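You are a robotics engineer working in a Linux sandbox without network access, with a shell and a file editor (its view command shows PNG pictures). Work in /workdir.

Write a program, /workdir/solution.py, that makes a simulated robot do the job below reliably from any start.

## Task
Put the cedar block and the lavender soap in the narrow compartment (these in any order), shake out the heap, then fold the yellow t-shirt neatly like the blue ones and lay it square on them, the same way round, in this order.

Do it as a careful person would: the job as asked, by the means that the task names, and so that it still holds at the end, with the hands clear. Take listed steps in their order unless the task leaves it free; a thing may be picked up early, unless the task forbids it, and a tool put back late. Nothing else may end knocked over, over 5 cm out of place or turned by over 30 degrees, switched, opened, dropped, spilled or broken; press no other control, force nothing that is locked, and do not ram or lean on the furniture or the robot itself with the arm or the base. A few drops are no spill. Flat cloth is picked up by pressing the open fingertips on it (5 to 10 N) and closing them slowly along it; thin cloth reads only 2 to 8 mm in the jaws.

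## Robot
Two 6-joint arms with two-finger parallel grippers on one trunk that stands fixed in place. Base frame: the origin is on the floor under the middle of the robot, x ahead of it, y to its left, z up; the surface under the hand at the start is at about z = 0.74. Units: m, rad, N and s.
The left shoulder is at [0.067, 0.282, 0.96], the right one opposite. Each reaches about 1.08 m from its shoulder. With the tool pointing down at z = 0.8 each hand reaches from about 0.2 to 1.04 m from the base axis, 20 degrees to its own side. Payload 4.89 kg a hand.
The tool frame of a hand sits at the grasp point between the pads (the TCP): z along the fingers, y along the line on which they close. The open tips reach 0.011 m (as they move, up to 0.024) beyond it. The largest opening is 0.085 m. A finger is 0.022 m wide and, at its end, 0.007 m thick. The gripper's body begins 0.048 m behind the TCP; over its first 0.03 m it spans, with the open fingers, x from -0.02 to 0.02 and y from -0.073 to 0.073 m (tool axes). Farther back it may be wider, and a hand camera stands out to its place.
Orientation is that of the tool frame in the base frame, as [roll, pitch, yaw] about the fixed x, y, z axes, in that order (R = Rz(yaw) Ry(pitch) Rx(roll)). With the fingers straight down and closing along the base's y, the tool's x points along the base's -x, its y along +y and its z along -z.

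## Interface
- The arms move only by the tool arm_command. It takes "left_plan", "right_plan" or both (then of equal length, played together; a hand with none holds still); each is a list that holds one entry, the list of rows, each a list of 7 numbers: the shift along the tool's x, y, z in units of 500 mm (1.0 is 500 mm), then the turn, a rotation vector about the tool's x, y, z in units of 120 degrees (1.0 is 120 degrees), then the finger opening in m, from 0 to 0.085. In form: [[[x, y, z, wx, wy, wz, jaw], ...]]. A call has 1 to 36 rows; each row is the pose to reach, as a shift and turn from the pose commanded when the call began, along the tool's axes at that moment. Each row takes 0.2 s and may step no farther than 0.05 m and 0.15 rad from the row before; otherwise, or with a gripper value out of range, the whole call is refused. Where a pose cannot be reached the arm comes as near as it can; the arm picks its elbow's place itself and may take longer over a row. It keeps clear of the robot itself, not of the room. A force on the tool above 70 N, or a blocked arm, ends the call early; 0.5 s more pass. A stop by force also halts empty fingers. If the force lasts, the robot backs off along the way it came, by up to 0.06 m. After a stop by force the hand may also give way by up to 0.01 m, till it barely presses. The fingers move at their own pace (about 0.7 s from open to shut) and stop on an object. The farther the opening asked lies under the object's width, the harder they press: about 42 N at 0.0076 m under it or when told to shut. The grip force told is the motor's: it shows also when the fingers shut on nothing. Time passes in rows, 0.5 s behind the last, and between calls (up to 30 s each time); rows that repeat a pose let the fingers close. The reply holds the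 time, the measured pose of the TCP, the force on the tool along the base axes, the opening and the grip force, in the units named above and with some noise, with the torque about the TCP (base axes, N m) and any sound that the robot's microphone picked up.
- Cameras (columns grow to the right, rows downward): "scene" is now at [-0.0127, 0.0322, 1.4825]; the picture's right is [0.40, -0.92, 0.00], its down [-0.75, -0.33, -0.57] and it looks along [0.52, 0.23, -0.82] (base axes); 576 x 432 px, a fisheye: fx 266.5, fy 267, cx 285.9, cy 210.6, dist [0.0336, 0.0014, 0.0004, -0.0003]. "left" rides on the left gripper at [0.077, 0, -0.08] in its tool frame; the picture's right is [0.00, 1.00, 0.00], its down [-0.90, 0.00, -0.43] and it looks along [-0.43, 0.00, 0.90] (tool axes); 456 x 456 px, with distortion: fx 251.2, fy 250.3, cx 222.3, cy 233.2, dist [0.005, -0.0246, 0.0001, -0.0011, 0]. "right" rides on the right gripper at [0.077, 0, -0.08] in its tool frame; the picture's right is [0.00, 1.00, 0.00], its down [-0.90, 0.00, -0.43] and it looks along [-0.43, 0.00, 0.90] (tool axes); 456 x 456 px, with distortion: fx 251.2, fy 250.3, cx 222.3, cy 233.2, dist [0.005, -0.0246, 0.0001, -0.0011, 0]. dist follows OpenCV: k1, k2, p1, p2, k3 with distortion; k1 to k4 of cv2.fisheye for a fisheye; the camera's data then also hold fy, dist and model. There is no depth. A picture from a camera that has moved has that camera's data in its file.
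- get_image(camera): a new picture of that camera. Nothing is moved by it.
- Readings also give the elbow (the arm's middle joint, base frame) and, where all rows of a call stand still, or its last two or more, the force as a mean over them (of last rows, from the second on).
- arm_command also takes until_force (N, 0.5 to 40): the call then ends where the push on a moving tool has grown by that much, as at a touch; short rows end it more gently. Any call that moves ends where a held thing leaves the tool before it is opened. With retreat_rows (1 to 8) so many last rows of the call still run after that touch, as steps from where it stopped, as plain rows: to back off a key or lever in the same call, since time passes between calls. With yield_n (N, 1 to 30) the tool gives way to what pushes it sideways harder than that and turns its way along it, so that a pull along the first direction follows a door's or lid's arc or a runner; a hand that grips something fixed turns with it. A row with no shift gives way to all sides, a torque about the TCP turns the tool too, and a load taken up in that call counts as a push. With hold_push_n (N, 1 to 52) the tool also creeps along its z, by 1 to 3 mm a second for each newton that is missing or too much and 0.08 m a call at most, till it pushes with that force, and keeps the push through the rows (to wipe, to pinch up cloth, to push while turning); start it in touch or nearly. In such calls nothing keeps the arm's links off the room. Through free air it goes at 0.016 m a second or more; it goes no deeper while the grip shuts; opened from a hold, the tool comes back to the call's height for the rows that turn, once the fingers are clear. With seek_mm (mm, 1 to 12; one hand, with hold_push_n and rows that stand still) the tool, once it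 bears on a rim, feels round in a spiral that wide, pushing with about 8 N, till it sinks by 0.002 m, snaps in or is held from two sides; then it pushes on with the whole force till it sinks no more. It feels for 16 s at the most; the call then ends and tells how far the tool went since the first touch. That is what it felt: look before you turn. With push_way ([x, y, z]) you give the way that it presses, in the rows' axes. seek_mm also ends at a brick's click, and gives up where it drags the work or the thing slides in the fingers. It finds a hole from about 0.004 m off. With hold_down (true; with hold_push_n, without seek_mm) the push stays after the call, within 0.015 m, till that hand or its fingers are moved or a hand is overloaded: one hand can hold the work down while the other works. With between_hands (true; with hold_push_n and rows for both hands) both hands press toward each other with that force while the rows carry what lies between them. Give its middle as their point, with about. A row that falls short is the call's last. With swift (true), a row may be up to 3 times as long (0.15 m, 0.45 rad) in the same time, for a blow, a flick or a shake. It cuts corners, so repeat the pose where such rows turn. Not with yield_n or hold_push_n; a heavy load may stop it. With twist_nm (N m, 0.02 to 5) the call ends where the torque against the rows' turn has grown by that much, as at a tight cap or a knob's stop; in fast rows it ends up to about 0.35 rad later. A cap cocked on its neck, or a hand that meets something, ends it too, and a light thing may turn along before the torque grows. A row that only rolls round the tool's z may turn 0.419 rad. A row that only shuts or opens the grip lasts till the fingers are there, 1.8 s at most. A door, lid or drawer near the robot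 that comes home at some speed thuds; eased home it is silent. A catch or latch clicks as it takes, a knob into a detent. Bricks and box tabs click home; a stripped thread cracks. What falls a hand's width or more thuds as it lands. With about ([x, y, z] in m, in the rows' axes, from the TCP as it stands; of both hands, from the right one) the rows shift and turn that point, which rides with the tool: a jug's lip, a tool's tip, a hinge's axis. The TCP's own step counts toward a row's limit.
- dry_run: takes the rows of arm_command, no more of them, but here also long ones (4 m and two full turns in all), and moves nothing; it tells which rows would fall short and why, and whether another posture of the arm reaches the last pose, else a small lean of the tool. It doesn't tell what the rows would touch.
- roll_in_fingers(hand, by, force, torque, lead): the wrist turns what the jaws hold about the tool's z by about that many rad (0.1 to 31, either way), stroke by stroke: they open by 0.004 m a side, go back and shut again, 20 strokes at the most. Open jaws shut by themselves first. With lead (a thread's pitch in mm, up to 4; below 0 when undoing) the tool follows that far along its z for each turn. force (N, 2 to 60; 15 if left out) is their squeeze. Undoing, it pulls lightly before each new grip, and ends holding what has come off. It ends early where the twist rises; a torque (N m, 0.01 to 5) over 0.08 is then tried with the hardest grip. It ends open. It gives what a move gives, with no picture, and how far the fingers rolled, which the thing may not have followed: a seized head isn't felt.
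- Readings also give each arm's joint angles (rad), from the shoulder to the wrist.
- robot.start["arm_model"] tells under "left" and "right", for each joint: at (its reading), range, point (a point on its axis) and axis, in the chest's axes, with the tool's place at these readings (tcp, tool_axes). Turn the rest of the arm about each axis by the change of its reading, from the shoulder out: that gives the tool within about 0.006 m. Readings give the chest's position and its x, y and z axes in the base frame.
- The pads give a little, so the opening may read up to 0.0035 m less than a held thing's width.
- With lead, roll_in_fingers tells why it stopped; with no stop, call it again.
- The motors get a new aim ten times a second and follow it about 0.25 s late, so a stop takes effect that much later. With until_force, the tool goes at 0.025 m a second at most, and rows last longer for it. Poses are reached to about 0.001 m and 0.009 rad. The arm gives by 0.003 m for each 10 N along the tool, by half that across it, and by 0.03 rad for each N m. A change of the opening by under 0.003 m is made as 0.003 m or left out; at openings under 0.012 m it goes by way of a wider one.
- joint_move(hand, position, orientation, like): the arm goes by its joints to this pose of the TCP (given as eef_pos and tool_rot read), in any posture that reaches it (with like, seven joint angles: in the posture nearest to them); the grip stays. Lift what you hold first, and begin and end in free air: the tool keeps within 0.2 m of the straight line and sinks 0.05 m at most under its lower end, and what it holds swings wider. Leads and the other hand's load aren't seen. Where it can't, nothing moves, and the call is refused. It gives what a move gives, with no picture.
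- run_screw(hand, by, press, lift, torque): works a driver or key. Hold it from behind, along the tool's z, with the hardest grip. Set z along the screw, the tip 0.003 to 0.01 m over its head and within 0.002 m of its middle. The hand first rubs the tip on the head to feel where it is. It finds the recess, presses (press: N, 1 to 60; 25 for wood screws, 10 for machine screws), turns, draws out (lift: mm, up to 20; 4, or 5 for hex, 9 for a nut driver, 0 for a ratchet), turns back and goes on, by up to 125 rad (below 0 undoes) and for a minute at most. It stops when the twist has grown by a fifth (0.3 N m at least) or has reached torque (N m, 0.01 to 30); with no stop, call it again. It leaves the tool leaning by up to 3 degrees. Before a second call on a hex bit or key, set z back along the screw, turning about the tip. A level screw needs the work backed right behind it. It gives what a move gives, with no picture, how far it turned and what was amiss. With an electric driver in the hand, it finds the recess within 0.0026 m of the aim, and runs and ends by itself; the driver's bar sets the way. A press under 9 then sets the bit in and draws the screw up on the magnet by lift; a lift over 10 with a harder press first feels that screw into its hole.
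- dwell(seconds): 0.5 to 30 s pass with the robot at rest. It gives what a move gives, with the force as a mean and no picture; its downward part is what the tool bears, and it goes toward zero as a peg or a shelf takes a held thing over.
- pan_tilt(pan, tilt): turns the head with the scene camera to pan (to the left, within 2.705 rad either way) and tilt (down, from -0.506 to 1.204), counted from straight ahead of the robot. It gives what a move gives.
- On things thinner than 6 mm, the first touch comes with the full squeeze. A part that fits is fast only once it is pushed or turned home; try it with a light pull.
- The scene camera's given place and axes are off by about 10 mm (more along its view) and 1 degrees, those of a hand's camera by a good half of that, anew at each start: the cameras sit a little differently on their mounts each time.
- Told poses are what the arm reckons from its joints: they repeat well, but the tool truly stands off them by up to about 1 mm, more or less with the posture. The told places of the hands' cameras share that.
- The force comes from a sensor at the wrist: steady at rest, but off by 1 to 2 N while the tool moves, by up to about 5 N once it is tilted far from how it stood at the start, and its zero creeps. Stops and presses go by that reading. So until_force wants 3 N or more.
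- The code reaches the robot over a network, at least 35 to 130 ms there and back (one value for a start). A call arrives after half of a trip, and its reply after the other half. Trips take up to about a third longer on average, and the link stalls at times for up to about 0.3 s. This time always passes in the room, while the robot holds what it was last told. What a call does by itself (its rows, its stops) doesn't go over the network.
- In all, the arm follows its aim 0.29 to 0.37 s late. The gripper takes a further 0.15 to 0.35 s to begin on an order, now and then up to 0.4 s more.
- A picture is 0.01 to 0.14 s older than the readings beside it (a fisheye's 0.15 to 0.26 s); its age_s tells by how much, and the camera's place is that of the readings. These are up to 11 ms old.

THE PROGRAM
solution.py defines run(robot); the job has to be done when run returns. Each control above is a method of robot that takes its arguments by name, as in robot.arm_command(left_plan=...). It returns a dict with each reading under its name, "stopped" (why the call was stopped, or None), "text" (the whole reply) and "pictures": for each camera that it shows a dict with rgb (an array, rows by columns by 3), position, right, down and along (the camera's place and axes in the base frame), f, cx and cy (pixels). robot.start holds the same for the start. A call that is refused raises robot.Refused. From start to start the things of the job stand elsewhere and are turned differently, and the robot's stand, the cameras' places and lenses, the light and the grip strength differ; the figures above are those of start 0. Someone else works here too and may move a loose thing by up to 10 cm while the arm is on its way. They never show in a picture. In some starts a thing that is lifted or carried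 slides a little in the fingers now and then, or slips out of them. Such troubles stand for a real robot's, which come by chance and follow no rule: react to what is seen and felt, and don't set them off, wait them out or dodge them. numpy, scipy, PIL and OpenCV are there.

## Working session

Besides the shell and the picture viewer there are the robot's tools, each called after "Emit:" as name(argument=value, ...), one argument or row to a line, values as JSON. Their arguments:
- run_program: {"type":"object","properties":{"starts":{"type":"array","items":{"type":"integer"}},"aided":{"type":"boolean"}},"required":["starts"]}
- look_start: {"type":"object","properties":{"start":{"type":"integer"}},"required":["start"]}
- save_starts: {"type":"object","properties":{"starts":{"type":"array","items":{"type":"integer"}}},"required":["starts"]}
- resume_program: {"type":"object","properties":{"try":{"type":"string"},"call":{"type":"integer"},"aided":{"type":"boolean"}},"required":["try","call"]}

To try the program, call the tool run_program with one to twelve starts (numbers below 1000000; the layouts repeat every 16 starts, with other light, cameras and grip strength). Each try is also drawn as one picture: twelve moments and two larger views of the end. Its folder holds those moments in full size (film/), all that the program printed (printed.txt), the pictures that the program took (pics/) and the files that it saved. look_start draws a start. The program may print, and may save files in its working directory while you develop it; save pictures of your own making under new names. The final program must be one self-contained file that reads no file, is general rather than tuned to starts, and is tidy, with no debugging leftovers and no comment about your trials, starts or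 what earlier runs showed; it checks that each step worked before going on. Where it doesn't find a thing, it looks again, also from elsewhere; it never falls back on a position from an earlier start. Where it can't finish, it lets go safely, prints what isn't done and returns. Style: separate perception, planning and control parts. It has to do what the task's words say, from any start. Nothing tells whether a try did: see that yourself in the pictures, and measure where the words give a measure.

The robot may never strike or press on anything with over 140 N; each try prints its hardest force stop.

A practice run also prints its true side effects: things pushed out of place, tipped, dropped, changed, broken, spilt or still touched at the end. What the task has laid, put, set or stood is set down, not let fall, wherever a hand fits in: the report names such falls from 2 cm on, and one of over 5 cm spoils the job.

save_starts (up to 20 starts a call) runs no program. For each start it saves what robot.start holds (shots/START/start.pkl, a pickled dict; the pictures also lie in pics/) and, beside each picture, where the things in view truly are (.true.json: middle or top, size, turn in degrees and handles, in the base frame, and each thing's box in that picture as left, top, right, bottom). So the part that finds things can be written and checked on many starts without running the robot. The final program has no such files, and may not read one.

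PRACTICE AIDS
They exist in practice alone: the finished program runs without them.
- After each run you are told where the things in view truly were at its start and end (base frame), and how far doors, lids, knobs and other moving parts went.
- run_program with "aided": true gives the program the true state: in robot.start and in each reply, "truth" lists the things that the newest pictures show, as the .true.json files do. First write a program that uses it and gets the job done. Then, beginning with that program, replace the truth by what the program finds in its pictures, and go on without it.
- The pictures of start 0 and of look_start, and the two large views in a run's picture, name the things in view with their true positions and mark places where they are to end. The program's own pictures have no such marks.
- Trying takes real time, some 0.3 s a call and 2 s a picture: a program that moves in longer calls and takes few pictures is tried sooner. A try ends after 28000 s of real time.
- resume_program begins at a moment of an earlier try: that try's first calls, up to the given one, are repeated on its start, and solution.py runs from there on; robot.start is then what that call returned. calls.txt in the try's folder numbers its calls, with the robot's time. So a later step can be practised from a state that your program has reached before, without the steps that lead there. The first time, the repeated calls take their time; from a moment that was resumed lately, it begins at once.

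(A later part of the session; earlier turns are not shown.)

View /workdir/pics/s.png

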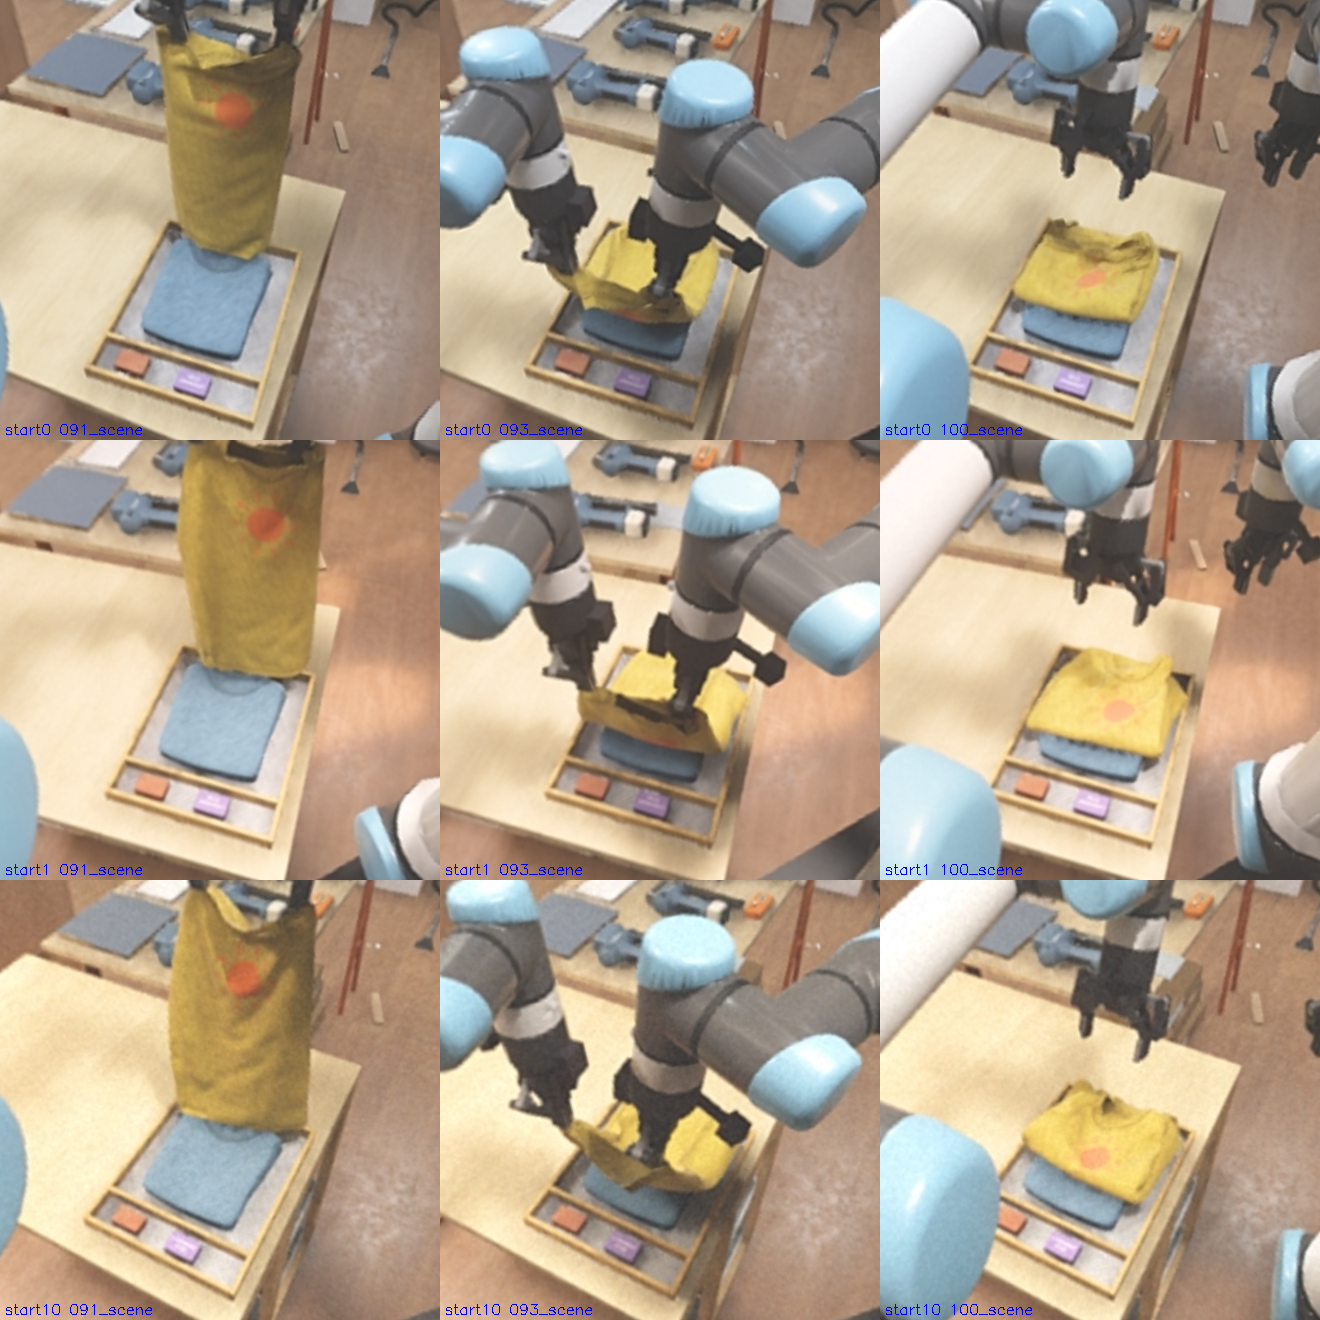

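```bash
cd /workdir; ls; ls dev runs 2>/dev/null | head -150; wc -l dev/*.py
```

```text
dev
pics
runs
shots
solution.py
start0
dev:
crop.py
e1.py
e2.py
e3.py
e4.py
e5.py
e6.py
e7.py
e8.py
edges.py
gaps.sh
geo.py
lg.sh
lib0.py
mock.py
seq.py
sheet.py
st2.py
st3.py
stA.py
stB.py
stC.py
t1.py
t2.py
t3.py
tv.py

runs:
002_start3
003_start0
004_start0
004_start7
005_start0
005_start1
005_start10
005_start13
005_start4
005_start8
006_start0
006_start1
006_start10
006_start13
006_start4
006_start8
007_start1
008_start0
008_start1
008_start10
008_start11
008_start12
008_start13
008_start14
008_start15
008_start2
008_start4
008_start5
008_start7
009_start4
010_start1
010_start4
011_start0
011_start1
011_start10
011_start11
011_start13
011_start14
011_start15
011_start2
011_start4
011_start5
011_start7
011_start8
   19 dev/crop.py
   18 dev/e1.py
   21 dev/e2.py
    3 dev/e3.py
    4 dev/e4.py
   18 dev/e5.py
   21 dev/e6.py
   15 dev/e7.py
   18 dev/e8.py
   32 dev/edges.py
   44 dev/geo.py
  140 dev/lib0.py
   37 dev/mock.py
   14 dev/seq.py
   14 dev/sheet.py
  165 dev/st2.py
   76 dev/st3.py
   11 dev/stA.py
   40 dev/stB.py
   39 dev/stC.py
    9 dev/t1.py
   12 dev/t2.py
   11 dev/t3.py
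   17 dev/tv.py
  798 total
```

```bash
cd /workdir/dev; cat lib0.py
```

```text
import time
import numpy as np, cv2
from scipy.spatial.transform import Rotation as Rot, Slerp
np.set_printoptions(precision=3, suppress=True, linewidth=160)
HANDS=('left','right')
say=print
def print(*a,**k):
    with open('log.txt','a') as f: say(*a,file=f)
def which(robot):
    x=round(things(robot.start)['wardrobe tray']['centre'][0],3),round(things(robot.start)['wardrobe tray']['centre'][1],3)
    return [(0.493,-0.192),(0.459,-0.234),(0.453,-0.233),(0.563,-0.12),(0.636,-0.125),(0.523,-0.163),(0.577,-0.055),(0.569,-0.212),(0.55,-0.017),(0.564,-0.043),(0.488,-0.127),(0.535,-0.153),(0.588,-0.123),(0.629,-0.127),(0.497,-0.123),(0.493,-0.112)].index(x)
BASE={'left':np.array([0.06,0.42,0.96]),'right':np.array([0.06,-0.42,0.96])}
def unit(v):
    v=np.asarray(v,float); return v/np.linalg.norm(v)
def tool(yaw=0.0,tilt=0.0):
    """fingers down; the camera lies behind, against the heading yaw; tilt swings the fingertips toward the heading"""
    return (Rot.from_euler('z',yaw)*Rot.from_euler('y',-tilt)).as_matrix()@np.diag([-1.,1,-1])
def frame(z,x):
    z=unit(z); x=unit(np.asarray(x,float)-np.dot(x,z)*z); return np.stack([x,np.cross(z,x),z],1)
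class Bot:
    def __init__(s,robot):
        s.r=robot; s.st=dict(robot.start); s.jaw={h:min(0.085,s.st[h+'_finger_gap']) for h in HANDS}
        for h in HANDS:
            if s.st[h+'_finger_force']>5: s.jaw[h]=0.0
        s.t0=time.time()
    def note(s,rep):
        s.st.update(rep); return rep
    def pose(s,h):
        return np.array(s.st[h+'_eef_pos']),Rot.from_euler('xyz',s.st[h+'_tool_rot']).as_matrix()
    def show(s,tag=''):
        print(f"[{tag}] t={s.st['clock']:.1f} real={time.time()-s.t0:.0f}",*[f"{h[0]}:{np.array(s.st[h+'_eef_pos'])} F{np.array(s.st[h+'_wrist_force'])} gap {s.st[h+'_finger_gap']:.4f} {s.st[h+'_finger_force']:.0f}N" for h in HANDS],s.st.get('stopped'),flush=True)
    def rows(s,h,track):
        p0,R0=s.pose(h)
        return [[*map(float,R0.T@(p-p0)/0.5),*map(float,Rot.from_matrix(R0.T@R).as_rotvec()/np.radians(120)),float(j)] for p,R,j in track]
    def play(s,tracks,**o):
        n=max(len(t) for t in tracks.values())
        tracks={h:t+[t[-1]]*(n-len(t)) for h,t in tracks.items()}
        for i in range(0,n,36):
            rep=s.note(s.r.arm_command(**{h+'_plan':[s.rows(h,t[i:i+36])] for h,t in tracks.items()},**o))
            for h,t in tracks.items(): s.jaw[h]=t[i:i+36][-1][2]
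            if rep['stopped']: print('STOP',rep['stopped']); break
        return rep
    def path(s,legs,step=0.045,turn=0.135):
        """legs: list of {hand:(p,R,jaw)} with optional 'step'/'n'"""
        hs=[h for h in HANDS if any(h in l for l in legs)]
        cur={h:(*s.pose(h),s.jaw[h]) for h in hs}; tr={h:[] for h in hs}
        for l in legs:
            nxt={}
            for h in hs:
                g=tuple(l.get(h,()))+(None,)*3
                nxt[h]=tuple(cur[h][k] if g[k] is None else (np.array(g[k],float) if k<2 else g[k]) for k in range(3))
            rv={h:Rot.from_matrix(cur[h][1].T@nxt[h][1]).as_rotvec() for h in hs}
            n=max([l.get('n',1)]+[int(np.ceil(max(np.linalg.norm(nxt[h][0]-cur[h][0])/l.get('step',step),np.linalg.norm(rv[h])/turn)-1e-6)) for h in hs])
            for i in range(1,n+1):
                f=i/n
                for h in hs:
                    a,b=cur[h],nxt[h]
                    tr[h].append((a[0]+f*(b[0]-a[0]),a[1]@Rot.from_rotvec(f*rv[h]).as_matrix(),a[2]+f*(b[2]-a[2])))
            cur=nxt
        return tr
    def go(s,*legs,step=0.045,turn=0.13,**o):
        tr=s.path(legs,step,turn)
        tr={h:[(p,lean(h,p,R,0.811),j) for p,R,j in t] for h,t in tr.items()}
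        out={h:[] for h in tr}; cur={h:(*s.pose(h),s.jaw[h]) for h in tr}; lim=0.145*(3 if o.get('swift') else 1)
        for i in range(len(next(iter(tr.values())))):
            rv={h:Rot.from_matrix(cur[h][1].T@tr[h][i][1]).as_rotvec() for h in tr}
            n=max(1,int(np.ceil(max(np.linalg.norm(v) for v in rv.values())/lim)))
            for h in tr:
                a,c=cur[h],tr[h][i]
                out[h]+=[(a[0]+(c[0]-a[0])*k/n,a[1]@Rot.from_rotvec(rv[h]*k/n).as_matrix(),c[2]) for k in range(1,n+1)]
                cur[h]=c
        return s.play(out,**o)
    def pic(s,cam):
        rep=s.note(s.r.get_image(camera=cam)); return rep['pictures'][cam]
    def head(s,pan,tilt): return s.note(s.r.pan_tilt(pan=pan,tilt=tilt))
def things(rep):
    T={}
    for th in rep.get('truth',[]): T.setdefault(th['name'],th)
    return T
def posture(h,p,R):
    """stretch of the arm (shoulder to first wrist joint) and the last joint's angle"""
    z=R[:,2]; w=np.asarray(p)-0.242*z-BASE[h]; side=1 if h=='left' else -1
    psi=np.arctan2(w[1],w[0])+side*np.arcsin(min(1,0.134/np.hypot(w[0],w[1])))
    n=np.array([-np.sin(psi),np.cos(psi),0]); e=unit(np.cross(z,n))
    w1=w-0.1*e+side*0.134*n
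    return np.linalg.norm(w1), np.arctan2(R[:,1]@e,-R[:,0]@e), psi
def lean(h,p,R,limit=0.80,most=1.2):
    d=unit(np.r_[(np.asarray(p)-BASE[h])[:2],0]); ax=np.cross(d,[0,0,1.]); best=None
    for t in np.arange(0,most,0.005):
        Q=Rot.from_rotvec(ax*t).as_matrix()@R; s=posture(h,p,Q)[0]
        if s<=limit: return Q
        if best is None or s<best[0]: best=(s,Q)
    return best[1]
def radial(h,p): return np.arctan2(p[1]-BASE[h][1],p[0]-BASE[h][0])
def pinch_tool(h,p,yaw,limit=0.80):
    for t in np.arange(0,0.7,0.02):
        if posture(h,p,tool(yaw,t))[0]<=limit: break
    return tool(yaw,t)
def tip(R,gap):
    return 0.024*(1-(gap/0.085)**2)+0.011*(gap/0.085)**2
class Frame:
    def __init__(s,T):
        tr=T['wardrobe tray']; a=np.radians(tr['yaw']); s.a=a
        s.o=np.array(tr['centre'][:2]); s.ex=np.array([np.cos(a),np.sin(a)]); s.ey=np.array([-np.sin(a),np.cos(a)])
    def __call__(s,x,y,z): return np.r_[s.o+x*s.ex+y*s.ey,z]
    def inv(s,p): return np.array([(p[:2]-s.o)@s.ex,(p[:2]-s.o)@s.ey])
def tcp_for(q,R,gap,above=0.0):
    """TCP that puts the lower edge of the fingertips on the point q of the table"""
    x=R[:,0] if R[2,0]<0 else -R[:,0]
    p=np.array([q[0],q[1],0.74+above])-R[:,2]*tip(R,gap)
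    p[2]-=0.011*x[2]; p[:2]-=0.011*x[:2]*min(1,abs(x[2])/0.2)*0.6
    return p
def extra(rep): return [l for l in rep['text'].split('\n') if not l.startswith(('left_','right_','chest','head','clock')) and 'allow a turn' not in l]
def pinch(b,G,push=7,above=0.009,hover=0.06):
    """G: {hand:(q,R,opening)}"""
    b.go({h:(tcp_for(q,R,op,hover),R,op) for h,(q,R,op) in G.items()},{h:(tcp_for(q,R,op,above),R,op) for h,(q,R,op) in G.items()}); b.show('pre')
    rep=b.go({**{h:() for h in G},'n':5},hold_push_n=push); b.show('touch'); print(extra(rep))
    rep=b.go({h:(None,None,0.0) for h in G},hold_push_n=push); b.show('shut'); print(extra(rep))
def tell(b,F):
    y=things(b.st).get('yellow t-shirt')
    if y: print('   shirt',[np.r_[F.inv(np.array(p)),p[2]] for p in y['own_corners']+[y['neck']]],'open',y['lies_open'],'top',y['top_z'])
def wrap(a): return (a+np.pi)%(2*np.pi)-np.pi
def view_pose(h,q,height=0.42):
    """tool pose whose camera looks at the table point q from as nearly above as the arm allows"""
    yaw=radial(h,q); d=np.array([np.cos(yaw),np.sin(yaw),0])
    for back in np.arange(0.0,0.6,0.01):
        cam=np.array([q[0],q[1],0.74+height])-d*back
        tilt=np.arctan2(back,height)-0.445+0.17
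        R=tool(yaw,tilt); p=cam-R@[0.077,0,-0.08]
        if posture(h,p,R)[0]<0.80: break
    return p,R
def lean_track(tr,limit=0.80):
    return {h:[(p,lean(h,p,R,limit),j) for p,R,j in t] for h,t in tr.items()}
def farthest(h,a,b,R,limit=0.805):
    """the point nearest to b on the line from a that the hand reaches"""
    for f in np.arange(1,0,-0.01):
        p=a+f*(b-a)
        if posture(h,p,lean(h,p,R,limit,0.95))[0]<=limit: break
    return p
PARK={'left':([0.45,0.5,1.0],tool(0)),'right':([0.45,-0.5,1.0],tool(0))}
```

```bash
cd /workdir/dev; cat stB.py st2.py
```

```text
def stageB(b,F):
    y=things(b.r.start)['yellow t-shirt']
    sr,sl=np.array(y['own_corners'][2]),np.array(y['own_corners'][3])
    d=unit((sl-sr)[:2]); a=np.arctan2(d[1],d[0])
    sl=sl+np.r_[d*0.006,0]; sr=sr+np.r_[d[1]*0.012,-d[0]*0.012,0]
    yl=wrap(a+np.pi+0.2); yr=wrap(a+0.2)
    yl=max(yl,radial('left',sl)-0.9); yr=min(yr,radial('right',sr)+0.9)
    G={'left':(sl,pinch_tool('left',sl+[0,0,0.12],yl),0.03),'right':(sr,pinch_tool('right',sr+[0,0,0.12],yr),0.036)}
    b.head(0.05,0.7)
    blocks2(b,F)
    b.go({h:(tcp_for(q,R,op,0.14),R,op) for h,(q,R,op) in G.items()}); b.show('above')
    pinch(b,G)
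    RL,RR=tool(-1.0),tool(1.0); c=np.array([0.72,0.1,1.15])
    b.go({h:(b.pose(h)[0]+[-0.02,0,0.08],) for h in HANDS},{'left':(c+[0,0.15,0],RL),'right':(c-[0,0.15,0],RR)},{'left':(c+[0,0.215,0],),'right':(c-[0,0.215,0],)}); b.show('lift')
    S=0.215
    def at(dx,dz,n=1): return {'left':(c+[dx,S,dz],),'right':(c+[dx,-S,dz],),'n':n}
    
    z0=1.06
    pl=farthest('left',F(-0.33,-0.19,z0),F(-0.66,-0.02,z0),RL)
    er=F(-0.18,0.215,z0); best=None
    for ang in np.arange(0.0,1.3,0.02):
        pr=pl+2*S*np.r_[F.ey*np.cos(ang)+F.ex*np.sin(ang),0]
        if posture('right',pr,lean('right',pr,RR,0.805,0.95))[0]<=0.805: break
    print('lay from',F.inv(pl),F.inv(pr))
    L0,R0=lean('left',pl,RL,0.805,0.95),lean('right',pr,RR,0.805,0.95)
    up=np.array([0,0,0.04])
    b.go({'left':(pl+up,L0),'right':(pr+up,R0)},{'left':(pl,L0),'right':(pr,R0),'n':3}); b.show('out'); print(extra(b.st))
    el=F(-0.33,-0.18,0.775); er=F(-0.18,0.225,0.775)
    legs=[]
    for f in np.arange(1,13)/12:
        g=f**1.3; zz=z0+(0.775-z0)*min(1,1-(1-f)**1.3)
        l={}
        for h,p0,p1,Ra,Rb in (('left',pl,el,L0,RL),('right',pr,er,R0,lean('right',er,RR))):
            p=p0+g*(p1-p0); p[2]=zz
            l[h]=(p,lean(h,p,Slerp([0,1],Rot.from_matrix([Ra,Rb]))(f).as_matrix(),0.808))
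        legs.append(l)
    b.go(*legs); b.show('laid'); print(extra(b.st))
    b.go({h:(None,None,0.03) for h in HANDS}); b.show('open')
    b.go({h:(b.pose(h)[0]+[-0.02,0,0.06],None,0.03) for h in HANDS},{'left':(*view_pose('left',F(-0.42,0.05,0)),0.085),'right':PARK['right']}); b.show('view')
    b.pic('left'); b.pic('scene'); tell(b,F)
EDGE=[(-0.194, -0.055), (-0.232, 0.02), (-0.216, -0.01), (-0.226, 0.05), (-0.216, -0.02), (-0.208, 0.0), (-0.206, -0.06), (-0.236, 0.02), (-0.256, 0.055), (-0.218, 0.03), (-0.216, 0.005), (-0.252, 0.065), (-0.228, -0.01), (-0.214, -0.01), (-0.212, -0.04), (-0.208, -0.02)]
class TableFrame(Frame):
    def __init__(s,F,k):
        y0,sl=EDGE[k]; s.a=a=F.a+np.arctan(sl); s.o=F(0,y0+0.4*sl,0)[:2]
        s.ex=np.array([np.cos(a),np.sin(a)]); s.ey=np.array([-np.sin(a),np.cos(a)])
def project(p,P):
    d=np.asarray(P,float)-p['position']
    x,y,z=d@p['right'],d@p['down'],d@p['along']; k=p['dist']
    if p['model']=='fisheye':
        r=np.hypot(x,y)+1e-12; t=np.arctan2(r,z); t2=t*t
        td=t*(1+t2*(k[0]+t2*(k[1]+t2*(k[2]+t2*k[3])))); a,b=td*x/r,td*y/r
    else:
        z=np.maximum(z,1e-4); a,b=x/z,y/z; r2=np.minimum(a*a+b*b,2.5); s=1+r2*(k[0]+r2*(k[1]+r2*k[4]))
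        a,b=a*s+2*k[2]*a*b+k[3]*(r2+2*a*a), b*s+k[2]*(r2+2*b*b)+2*k[3]*a*b
    return np.stack([p['f']*a+p['cx'],p['fy']*b+p['cy']],-1)
def yellow_points(p,G,z=0.745,xr=(-0.72,-0.138),yr=(-0.03,0.58),res=0.002):
    X,Y=np.meshgrid(np.arange(*xr,res),np.arange(*yr,res))
    P=np.dstack([G.o+X[...,None]*G.ex+Y[...,None]*G.ey,np.full(X.shape,z)])
    uv=project(p,P).astype(np.float32)
    im=cv2.GaussianBlur(cv2.remap(p['rgb'],uv[...,0],uv[...,1],cv2.INTER_LINEAR),(0,0),0.8).astype(float)+1
    ratio=2*im[...,2]/(im[...,0]+im[...,1]); lit=im[...,1]>60
    table=np.percentile(ratio[im[...,1]>140],70)
    m=cv2.morphologyEx((lit&(ratio<0.79*table)&(im[...,1]>0.8*im[...,0])).astype(np.uint8),cv2.MORPH_OPEN,np.ones((3,3)))
    c=max(cv2.findContours(m,cv2.RETR_EXTERNAL,cv2.CHAIN_APPROX_NONE)[0],key=cv2.contourArea)
    m=cv2.drawContours(np.zeros_like(m),[c],0,1,-1)>0
    return np.stack([X[m],Y[m]],1)
class Lay:
    """the shirt's outline in its own axes: a from the hem, b across"""
    def __init__(s,pts,G,ref='both',span=(0.04,0.21)):
        s.G=G; ang=0.0
        for it in range(4):
            u=np.array([np.cos(ang),np.sin(ang)]); v=np.array([-u[1],u[0]]); a,b=pts@u,pts@v
            lo,hi=np.percentile(b[a<a.min()+0.15],[15,85])
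            a0=np.median([a[abs(b-t)<0.002].min() for t in np.linspace(lo,hi,15)])
            A=np.linspace(*span,18); E=np.array([[f(b[abs(a-a0-t)<0.002]) for t in A] for f in (np.min,np.max)])
            sl=[np.median([(e[j]-e[i])/(A[j]-A[i]) for i in range(18) for j in range(i+5,18)]) for e in E]
            if it<3: ang+={'both':np.mean(sl),'far':sl[1],'near':sl[0]}[ref]
        near,far=np.median(E,1); mid={'both':(near+far)/2,'far':far-0.16,'near':near+0.16}[ref]
        s.ang=ang; s.u,s.v=u,v; s.o=a0*u+mid*v; s.a,s.b=a-a0,b-mid; s.width=far-near; s.length=s.a.max(); s.area=len(pts)*4e-6
        print('   lay',ref,'hem',s.o,'ang %.1f width %.3f length %.3f area %.4f'%(np.degrees(ang),s.width,s.length,s.area),'near',np.array([s.edge(t,-1) for t in np.arange(0.02,s.length-0.01,0.04)]),'far',np.array([s.edge(t,1) for t in np.arange(0.02,s.length-0.01,0.04)]))
    def edge(s,a,side): return side*np.max(side*s.b[abs(s.a-a)<0.006])
    def __call__(s,a,b,z=0.0): return s.G(*(s.o+a*s.u+b*s.v),z)
    def yaw(s,turn=0.0): return wrap(s.G.a+s.ang+turn)
def tilted(R,toward,angle):
    """the gripper's body leaned toward a level direction"""
    return Rot.from_rotvec(np.cross([0,0,1.],unit(np.r_[toward[:2],0]))*angle).as_matrix()@R
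def best_tool(h,q,closing,free=0.0):
    """tool that closes as nearly along the heading `closing` as reach allows"""
    r=radial(h,q); y=r+(closing+np.pi/2-r+np.pi/2)%np.pi-np.pi/2
    for t in np.arange(0,0.7,0.02):
        for f in np.arange(0,1.01,0.1):
            if f>0.15+t*3: break
            R=tool(y+f*(r-y),t)
            if posture(h,tcp_for(q,R,0.04,0.0),R)[0]<=0.803: return R
    return tool(r,0.7)
def look(b,G,q=(-0.38,0.2),height=0.46):
    b.go({'left':(*view_pose('left',G(*q,0),height),0.085),'right':(*PARK['right'],0.04)})
    return b.pic('left')
def grab(b,P,push=7):
    b.go({h:(tcp_for(q,R,op,0.12),R,op) for h,(q,R,op) in P.items()})
    pinch(b,P,push=push,hover=0.04)
def blocks2(b,F):
    h='left'
    for name,x in (('lavender soap',0.02),('cedar block',-0.07)):
        for k in range(3):
            T=things(b.r.start) if k==0 else things(b.note(b.r.get_image(camera='scene')))
            c=np.array(T[name]['centre']); a=np.radians(T[name]['yaw'])+np.pi/2
            goal=F(x,-0.135,0.0); ga=F.a+np.pi/2
            a=(a-ga+np.pi/2)%np.pi-np.pi/2+ga
            b.go({h:([c[0],c[1],0.85],tool(a),0.075)},{h:([c[0],c[1],0.765],)})
            b.go({h:(None,None,0.03)}); b.show('grip')
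            if b.st[h+'_finger_gap']>0.045: break
            b.go({h:([c[0],c[1],0.85],None,0.075)},{h:PARK[h]})
        b.go({h:([c[0],c[1],0.805],)},{h:(goal+[0,0,0.805],tool(ga))},{h:(goal+[0,0,0.772],)})
        b.go({h:(None,None,0.065)})
        b.go({h:(goal+[0,0,0.86],)})
def stageC2(b,F,G,hold='cap',swing=0.0,dz=0.04,hemop=0.04):
    y=things(b.st)['yellow t-shirt']; oc=np.array(y['own_corners'])
    hem,sl,sr=oc[0],oc[3],oc[2]
    across=unit(np.r_[(sr-sl)[:2],0]); up=np.array([across[1],-across[0],0])
    qh=hem+0.012*across+0.015*up
    qs,op={'cap':(sl+0.03*across-0.036*up,0.03),'shoulder':(sl+0.105*across-0.073*up,0.024)}[hold]
    cl=np.arctan2(across[1],across[0])
    grab(b,{'left':(qh,best_tool('left',qh,cl),hemop),'right':(qs,best_tool('right',qs,cl),op)})
    RL,RR=tool(0.2),tool(0.6)
    span={'cap':0.31,'shoulder':0.33}[hold]; run=np.sqrt(span**2-dz**2); xl=-0.555; zl=1.09
    pl=G(xl,0.03,zl+0.1); pr=G(xl+run,0.03,zl+0.1+dz)
    b.go({h:(b.pose(h)[0]+[0,0,0.08],) for h in HANDS},{'left':(pl,RL),'right':(pr,RR)}); b.show('lift')
    def at(d,n=1): return {'left':(pl+d,),'right':(pr+d,),'n':n}
    u=np.array([0,0,0.12])
    b.go(at(u),at(0*u),at(u),at(0*u),at(u),at(0*u),at(0*u,2),step=0.14,swift=True); b.show('shake')
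    b.pic('scene'); tell(b,F)
    sL=farthest('left',G(xl,0.03,zl),G(xl,0.42,zl),RL); ys=G.inv(sL)[1]; print('lay from',ys)
    skew=0.02
    def both(y,z,n=1,f=1.0): return {'left':(G(xl,y,z),RL),'right':(G(xl+run,y+skew,z+dz*f),RR),'n':n}
    ye=max(0.04,ys-0.33)
    if swing:
        b.go({**both(ys-0.33,zl+0.05),'n':6},both(ys-0.33,zl+0.05,3))
        n=int(round(0.33/swing)); legs=[both(ys-0.33+0.33*i/n,zl+0.05*(1-i/n)) for i in range(1,n+1)]
        legs+=[both(ys,zl-0.06),both(ys-0.02,zl-0.14)]
        legs+=[both(ys-0.02+(ye-ys+0.02)*f,zl-0.14+(0.775-zl+0.14)*f,1,1-f) for f in np.arange(1,7)/6]
        b.go(*legs,step=0.149,turn=0.44,swift=True)
    else:
        b.go(both(ys,zl+0.08),both(ys,zl,3),*[both(ys+(ye-ys)*f,zl+(0.775-zl)*f,1,1-f) for f in np.arange(1,11)/10])
    b.show('laid'); print(extra(b.st))
    b.go({h:(None,None,0.045) for h in HANDS}); b.show('open')
    b.go({h:(b.pose(h)[0]+[0,0,0.07],None,0.045) for h in HANDS})
    p=look(b,G); tell(b,F); return p
def flap(b,F,G,L,side,roll=0.6,half=(0.08,0.092),sleeve=0.022,drag=True,sweep=0.04):
    """side -1: the near flap"""
    inward=L(0,-side)-L(0,0); ah=0.035
    eh=abs(L.edge(ah+0.01,side))
    m=(side*L.b>0.165)&(L.a>0.22); tipb=np.percentile(side*L.b[m],97) if m.sum()>30 else 0.17
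    bs=max(0.15,tipb-sleeve); asl=np.median(L.a[(L.a>0.22)&(abs(side*L.b-bs)<0.01)])+0.008
    qh,qs=L(ah,side*(eh-0.014)),L(asl,side*bs)
    P={'left':(qh,best_tool('left',qh,L.yaw(np.pi/2)),0.04),'right':(qs,best_tool('right',qs,L.yaw(np.pi/2)),0.045)}
    grab(b,P)
    mat={}
    for h,a,bb in (('left',ah,eh-0.014),('right',asl,bs)):
        mat[h]=(a,bb-abs(P[h][1][:,1]@inward)*P[h][2]/2)
    print('flap',side,'material',mat)
    import copy; M=copy.copy(L)
    fold=dict(zip(HANDS,half)); legs=[]
    legs.append({h:(b.pose(h)[0]+[0,0,0.015],) for h in HANDS})
    if drag:
        ang=np.arctan2(half[1]-half[0],0.29); M.ang=ang; M.u=np.array([np.cos(ang),np.sin(ang)]); M.v=np.array([-M.u[1],M.u[0]]); M.o=np.array([min(L.o[0],-0.165-L.length),0.012+half[0]])
        legs.append({h:(M(mat[h][0],side*mat[h][1],0.782),) for h in HANDS}); legs[-1]['step']=0.025
    inward=M(0,-side)-M(0,0)
    for t in np.arange(1,9)/8*np.pi:
        l={}
        for h in HANDS:
            a,bb=mat[h]; r=bb-fold[h]; R=tilted(P[h][1],inward,roll*t/np.pi)
            q=M(a,side*(fold[h]+(r-0.008*t/np.pi)*np.cos(t)),0.74+0.016+0.75*r*np.sin(t))
            l[h]=(q-R[:,2]*0.024,R)
        legs.append(l)
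    b.go(*legs); b.show('folded'); print(extra(b.st))
    b.go({h:(None,None,0.04) for h in HANDS}); b.show('open')
    b.go({h:(b.pose(h)[0]+inward*sweep+[0,0,0.012],None,0.04) for h in HANDS},{h:(b.pose(h)[0]+inward*sweep+[0,0,0.09],) for h in HANDS})
    p=look(b,G,(-0.38,0.13),0.42); tell(b,F); return p
def hemfold(b,F,G,L,roll=0.7,top=0.222):
    h='left'; q=L(0.014,0); op=0.045; R0=best_tool(h,q,L.yaw())
    grab(b,{h:(q,R0,op)})
    am=0.014+op/2; fold=L.length-top; r=fold-am; along=L(1,0)-L(0,0); legs=[{h:(b.pose(h)[0]+[0,0,0.015],)}]
    for t in np.arange(1,15)/14*np.pi:
        R=tilted(R0,along,roll*t/np.pi)
        legs.append({h:(L(fold-(r-0.02*t/np.pi)*np.cos(t),0,0.74+0.015+0.02*t/np.pi+0.65*r*np.sin(t))-R[:,2]*0.024,R)})
    b.go(*legs); b.show('hem')
    b.go({h:(None,None,0.045)}); b.show('open')
    b.go({h:(b.pose(h)[0]+along*0.04+[0,0,0.01],None,0.045)},{h:(b.pose(h)[0]+along*0.04+[0,0,0.09],)})
    p=look(b,G,(-0.3,0.12),0.36); tell(b,F); return p
def stack(b,F,G,L,roll=0.7,op=0.06,inside=0.018):
    h='left'; pile=things(b.r.start)['folded blue t-shirt']; c=np.array(pile['centre']); pa=np.radians(pile['yaw']); ey=np.array([-np.sin(pa),np.cos(pa),0])
    q=L(inside,0); R0=best_tool(h,q,L.yaw())
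    grab(b,{h:(q,R0,op)})
    along=L(1,0)-L(0,0); p0=b.pose(h)[0]; ell=L.length-0.03
    b.go({h:(p0+[0,0,0.03],)},{h:(p0+along*0.12+[0,0,0.2],)},{h:(p0+along*0.16+[0,0,0.33],)}); b.show('up')
    R1=Rot.from_euler('z',wrap(pa+np.pi/2-L.yaw(np.pi))).as_matrix()@R0
    def at(y,z,t):
        R=tilted(R1,-ey,t); return {h:(np.r_[(c+ey*y)[:2],z]-R[:,2]*0.024,R)}
    ye=-0.114+0.025; y0=ye+ell+0.03; z0=0.787+ell+0.03
    b.go(at(y0,z0+0.02,0),{**at(y0,z0+0.02,0),'n':3}); b.show('hang'); b.pic('scene')
    b.go(*[at(y0+(ye-y0)*f,z0+(0.787+0.018-z0)*f,roll*f) for f in np.arange(1,11)/10]); b.show('laid'); print(extra(b.st))
    b.go({h:(None,None,0.045)}); b.show('open')
    b.go({h:(b.pose(h)[0]-ey*0.04+[0,0,0.02],None,0.045)},{h:(b.pose(h)[0]-ey*0.05+[0,0,0.1],)})
    b.go({h:(*view_pose(h,c,0.36),0.085)}); b.pic(h); b.pic('scene'); tell(b,F)
```

```bash
cd /workdir/dev; cat st3.py e8.py; cat seq.py crop.py gaps.sh sheet.py
```

```text
def blocks2(b,F):
    h='left'
    for name,x in (('lavender soap',0.03),('cedar block',-0.07)):
        for k in range(4):
            b.go({h:(b.pose(h)[0]*[1,1,0]+[0,0,0.95],None,0.075)}); b.pic('scene'); c=np.array(things(b.st)[name]['centre'])
            if c[2]>0.752 and k: break
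            goal=F(x,-0.135,0.0); ga=F.a+np.pi/2
            for j in range(2):
                T=things(b.st); c=np.array(T[name]['centre']); a=np.radians(T[name]['yaw'])+np.pi/2; a=(a-ga+np.pi/2)%np.pi-np.pi/2+ga
                b.go({h:([c[0],c[1],0.85-0.04*j],tool(a),0.075)}); b.pic(h)
            if np.linalg.norm(np.array(things(b.st)[name]['centre'])-c)>0.004: continue
            b.go({h:([c[0],c[1],0.765],)},until_force=8)
            b.go({h:(None,None,0.03)}); b.show('grip')
            if b.st[h+'_finger_gap']<0.045: continue
            if b.go({h:([c[0],c[1],0.805],)},{h:(goal+[0,0,0.805],tool(ga))},{h:(goal+[0,0,0.772],)})['stopped']: continue
            b.go({h:(None,None,0.065)})
            b.go({h:(goal+[0,0,0.86],)}); break
def stageC3(b,F,G,tilt=-0.13,dz=0.05,hemop=0.04,ah=0.03):
    y=things(b.st)['yellow t-shirt']; oc=np.array(y['own_corners'])
    hem,sl,sr=oc[0],oc[3],oc[2]
    across=unit(np.r_[(sr-sl)[:2],0]); up=np.array([across[1],-across[0],0])
    qh=hem+0.008*across+ah*up
    qs,op=sl+0.03*across-0.036*up,0.03
    cl=np.arctan2(across[1],across[0])
    grab(b,{'left':(qh,best_tool('left',qh,cl),hemop),'right':(qs,best_tool('right',qs,cl),op)})
    RL,RR=tool(0.2),tool(0.6)
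    span=0.325-ah; xl=-0.565+ah; zl=1.06
    run=np.sqrt(span**2-tilt**2)
    pr=G(-0.22,0.02,1.18); pl=G(-0.22-run,0.02,1.18-tilt)
    TL,TR=lean('left',pl+[0,0,0.1],RL,0.805),lean('right',pr+[0,0,0.1],RR,0.805)
    b.go({h:(b.pose(h)[0]+[0,0,0.08],) for h in HANDS},{'left':(pl,TL),'right':(pr,TR)}); b.show('lift')
    def at(d,n=1): return {'left':(pl+d,),'right':(pr+d,),'n':n}
    u=np.array([0,0,0.10])
    b.go(at(u),at(0*u),at(u),at(0*u),at(u),at(0*u),at(0*u,2),step=0.14,swift=True); b.show('shake')
    b.pic('scene'); tell(b,F)
    sL=farthest('left',G(xl,0.03,zl),G(xl,0.40,zl),RL); ys=G.inv(sL)[1]; print('lay from',ys)
    ye=max(0.03,ys-0.32); skew=np.clip(0.06-ye,0,0.02)-0.01
    def both(y,z,n=1,f=1.0): return {'left':(G(xl,y,z),RL),'right':(G(xl+np.sqrt(span**2-(dz*f)**2),y+skew+0.04*f**3,z+dz*f),RR),'n':n}
    b.go(both(0.1,zl+0.1),both(ys,zl+0.08),both(ys,zl+0.02,3),*[both(ys+(ye-ys)*f,zl+(0.775-zl)*f,1,1-f) for f in np.arange(0,11)/10])
    b.show('laid'); print(extra(b.st))
    b.go({h:(None,None,0.045) for h in HANDS}); b.show('open')
    b.go({h:(b.pose(h)[0]+np.r_[-G.ey*0.02,0.01],None,0.045) for h in HANDS},{h:(b.pose(h)[0]+np.r_[-G.ey*0.02,0.08],) for h in HANDS})
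    p=look(b,G); tell(b,F); return p
def zlay(b,F,G,L,op=0.045,inside=0.016,roll=0.0,spread=0.066,hemy=0.10,lead=0.02):
    pile=things(b.r.start)['folded blue t-shirt']; c=np.array(pile['centre']); pa=np.radians(pile['yaw'])
    ex=np.array([np.cos(pa),np.sin(pa),0]); ey=np.array([-np.sin(pa),np.cos(pa),0])
    A=np.arange(0.03,L.length-0.07,0.01); mid=[(L.edge(a,1)+L.edge(a,-1))/2 for a in A]; k,m0=np.polyfit(A,mid,1)
    ang=np.arctan(k); u=unit(L(1,k)-L(0,0)); v=np.array([-u[1],u[0],0]); o=L(0,m0)
    a,bb=L.a*np.cos(ang)+(L.b-m0)*np.sin(ang),-L.a*np.sin(ang)+(L.b-m0)*np.cos(ang)
    tops=[a[abs(bb-s*spread)<0.006].max() for s in (-1,1)]; ap=np.mean(tops)-inside; print('tops',tops,a.max(),'skew',ang)
    hd=np.arctan2(v[1],v[0]); side={'left':-1,'right':1}
    def R(h,hd,t=0.0):
        w=np.array([np.cos(hd),np.sin(hd),0])
        return tilted(tilted(tool(wrap(hd+(np.pi if h=='right' else 0))),side[h]*w,0.1),[-w[1],w[0]],t)
    grab(b,{h:(o+ap*u+side[h]*spread*v,R(h,hd),op) for h in HANDS})
    ell=ap-op/2
    def hold(p,hd,t=0.0,n=1):
        w=np.array([np.cos(hd),np.sin(hd),0]); l={'n':n}
        for h in HANDS:
            q=p+side[h]*spread*w; Q=R(h,hd,t)
            for it in range(3): Q2=lean(h,q-(Q if it==0 else Q2)[:,2]*0.024,Q,0.808)
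            l[h]=(q-Q2[:,2]*0.024,Q2)
        return l
    p0=o+ap*u; top=0.787
    def at(y,z): return np.r_[(c+ey*y)[:2],top+z]
    up=np.r_[p0[:2],top+ell+0.03]-u*0.06; turn=wrap(pa-hd); legs=[hold(p0+[0,0,0.78],hd),hold(np.r_[up[:2],1.0],hd),hold(up,hd)]
    legs+=[hold(up+f*(at(hemy,ell+0.03)-up),hd+f*turn) for f in np.arange(1,15)/14]
    b.go(*legs,hold(at(hemy,ell+0.03),pa,0,5)); b.show('hang'); b.pic('scene'); tell(b,F)
    yf=-0.112; ye=0.114-(a.max()-ell); r=ye-yf
    legs=[hold(at(hemy+(yf-lead-hemy)*f,ell+0.005+(r-ell)*f),pa) for f in np.arange(0,9)/8]
    b.go(*legs); b.show('half'); b.pic('scene'); tell(b,F)
    legs=[hold(at(yf-lead*(1-t/(np.pi/2))**2+r*np.sin(t)**1.2,0.028+(r-0.028)*np.cos(t)),pa,roll*t/(np.pi/2)) for t in np.arange(1,11)/10*np.pi/2*0.9999]
    b.go(*legs); b.show('laid'); print(extra(b.st))
    b.go({h:(None,None,0.04) for h in HANDS}); b.show('open')
    b.go({h:(b.pose(h)[0]+ey*0.035+[0,0,0.003],None,0.04) for h in HANDS},{h:(b.pose(h)[0]+ey*0.035+[0,0,0.08],) for h in HANDS},{'left':(F(-0.25,-0.1,1.0),),'right':(F(0.2,0,1.0),)})
    b.go({'left':(*view_pose('left',c,0.36),0.085),'right':PARK['right']}); b.pic('left'); b.pic('scene'); tell(b,F)
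def run(robot):
    b=Bot(robot); T=things(robot.start); F=Frame(T); k=which(robot); G=TableFrame(F,k)
    C,Z={0:({},{}),1:(dict(tilt=-0.07),dict(op=0.035,inside=0.012)),2:(dict(dz=0.08),dict(roll=0.5)),10:(dict(ah=0.015),dict(roll=0.5,op=0.035,inside=0.012)),
       14:(dict(tilt=-0.07,dz=0.03),dict(op=0.055,inside=0.02)),15:(dict(ah=0.045),dict(lead=0.04)),5:(dict(hemop=0.03),dict(spread=0.075)),11:({},dict(spread=0.058)),
       4:(dict(ah=0.045),{}),13:({},dict(op=0.035,inside=0.012)),7:(dict(dz=0.08),dict(lead=0.0)),8:({},{})}[k]
    D=dict(half=(0.096,0.092))
    try:
        stageB(b,F)
        p=stageC3(b,F,G,**C)
        L=Lay(yellow_points(p,G),G)
        if L.length<0.39: return
        p=flap(b,F,G,L,-1,**D)
        L=Lay(yellow_points(p,G),G,'far')
        p=flap(b,F,G,L,1,drag=False,**D)
        L=Lay(yellow_points(p,G),G)
        zlay(b,F,G,L,**Z)
    except Exception:
        import traceback; print(traceback.format_exc()); say('EXC')
"""rows of top-down hand views per start: seq.py run count starts..."""
import sys,glob
from tv import *
run,cnt=sys.argv[1],int(sys.argv[2]); ims=[]
for s in map(int,sys.argv[3:]):
    fs=[f for f in sorted(glob.glob(f'/workdir/runs/{run}_start{s}/pics/*_left.png')) if json.load(open(f[:-4]+'.json'))['position'][2]>1.05][2:][-cnt:]
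    o,ex,ey=trayframe(s%16)
    for i in range(cnt):
        if i<len(fs):
            p=loadpic(fs[i]); q=p['position']+p['along']*(0.74-p['position'][2])/p['along'][2]; last=(q[:2]-o)@ex>-0.16
            ims.append(tv(fs[i],s,(-0.18,0.18) if last else (-0.65,-0.13),(-0.16,0.21) if last else (-0.27,0.265),(0.36 if last else 0.52)/250,0.8 if last else 0.745)[:256,:250])
        else: ims.append(np.zeros((256,250,3),np.uint8))
rows=[np.hstack(ims[i:i+cnt]) for i in range(0,len(ims),cnt)]
tile(rows,1 if cnt>3 else 2,'/workdir/pics/a.png')
"""undistorted zoom of a scene picture around a point: used for hanging cloth"""
import sys,glob,re
from geo import *
from tv import tile
def zoom(f,P,half=0.33,n=440):
    p=loadpic(f); P=np.array(P,float); d=P-p['position']; d/=np.linalg.norm(d)
    r=np.cross(d,[0,0,1.]); r/=np.linalg.norm(r); u=np.cross(r,d)
    a=np.linspace(-half,half,n); X,Y=np.meshgrid(a,-a)
    uv=project(p,P+X[...,None]*r+Y[...,None]*u).astype(np.float32)
    im=cv2.remap(p['rgb'],uv[...,0],uv[...,1],cv2.INTER_CUBIC)
    cv2.putText(im,f.split('/')[-3][4:]+' '+f.split('/')[-1][:-4],(4,n-6),0,0.5,(0,0,255),1); return im
if __name__=='__main__':
    ims=[]; x,y,z=map(float,sys.argv[3].split(','))
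    for d in sorted(glob.glob(f'/workdir/runs/{sys.argv[1]}_*'),key=lambda d:int(re.findall(r'start(\d+)',d)[0])):
        s=int(re.findall(r'start(\d+)',d)[0]); o,ex,ey=trayframe(s%16)
        if len(sys.argv)>4 and str(s) not in sys.argv[4:]: continue
        fs=sorted(glob.glob(f'{d}/pics/*_scene.png'))
        for i in sys.argv[2].split(','): ims.append(zoom(fs[int(i)],np.r_[o+x*ex+y*ey,z]))
    tile(ims)
for d in /workdir/runs/$1_*; do echo ${d##*start} $(grep '^\[shut' $d/log.txt | sed -E 's/.*real=([0-9]+) l.*gap ([0-9.]+) ([0-9]+)N r.*gap ([0-9.]+) ([0-9]+)N.*/\2|\4 /' | sed 's/0\.00//g') $(grep -o 'open [0-9.]* top [0-9.]*' $d/log.txt | awk '{printf "%s/%s ",$2,$4}' | sed 's/0\././g') $(grep -c STOP $d/log.txt); done
import sys,glob
from PIL import Image,ImageDraw
def sheet(files,out='/workdir/pics/s.png',cols=3,size=456):
    rows=(len(files)+cols-1)//cols
    im=Image.new('RGB',(cols*size,rows*size)); d=ImageDraw.Draw(im)
    for i,f in enumerate(files):
        a=Image.open(f).convert('RGB'); k=size/max(a.size); a=a.resize((int(a.width*k),int(a.height*k)),Image.LANCZOS)
        im.paste(a,(size*(i%cols),size*(i//cols))); d.text((size*(i%cols)+3,size*(i//cols)+3),f.split('/')[-1],fill=(255,0,0))
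    im.save(out)
if __name__=='__main__':
    a=sys.argv[1:]; cols=3; size=456
    if a[0].isdigit(): cols=int(a.pop(0))
    if a[0].isdigit(): size=int(a.pop(0))
    sheet(a,cols=cols,size=size)
```

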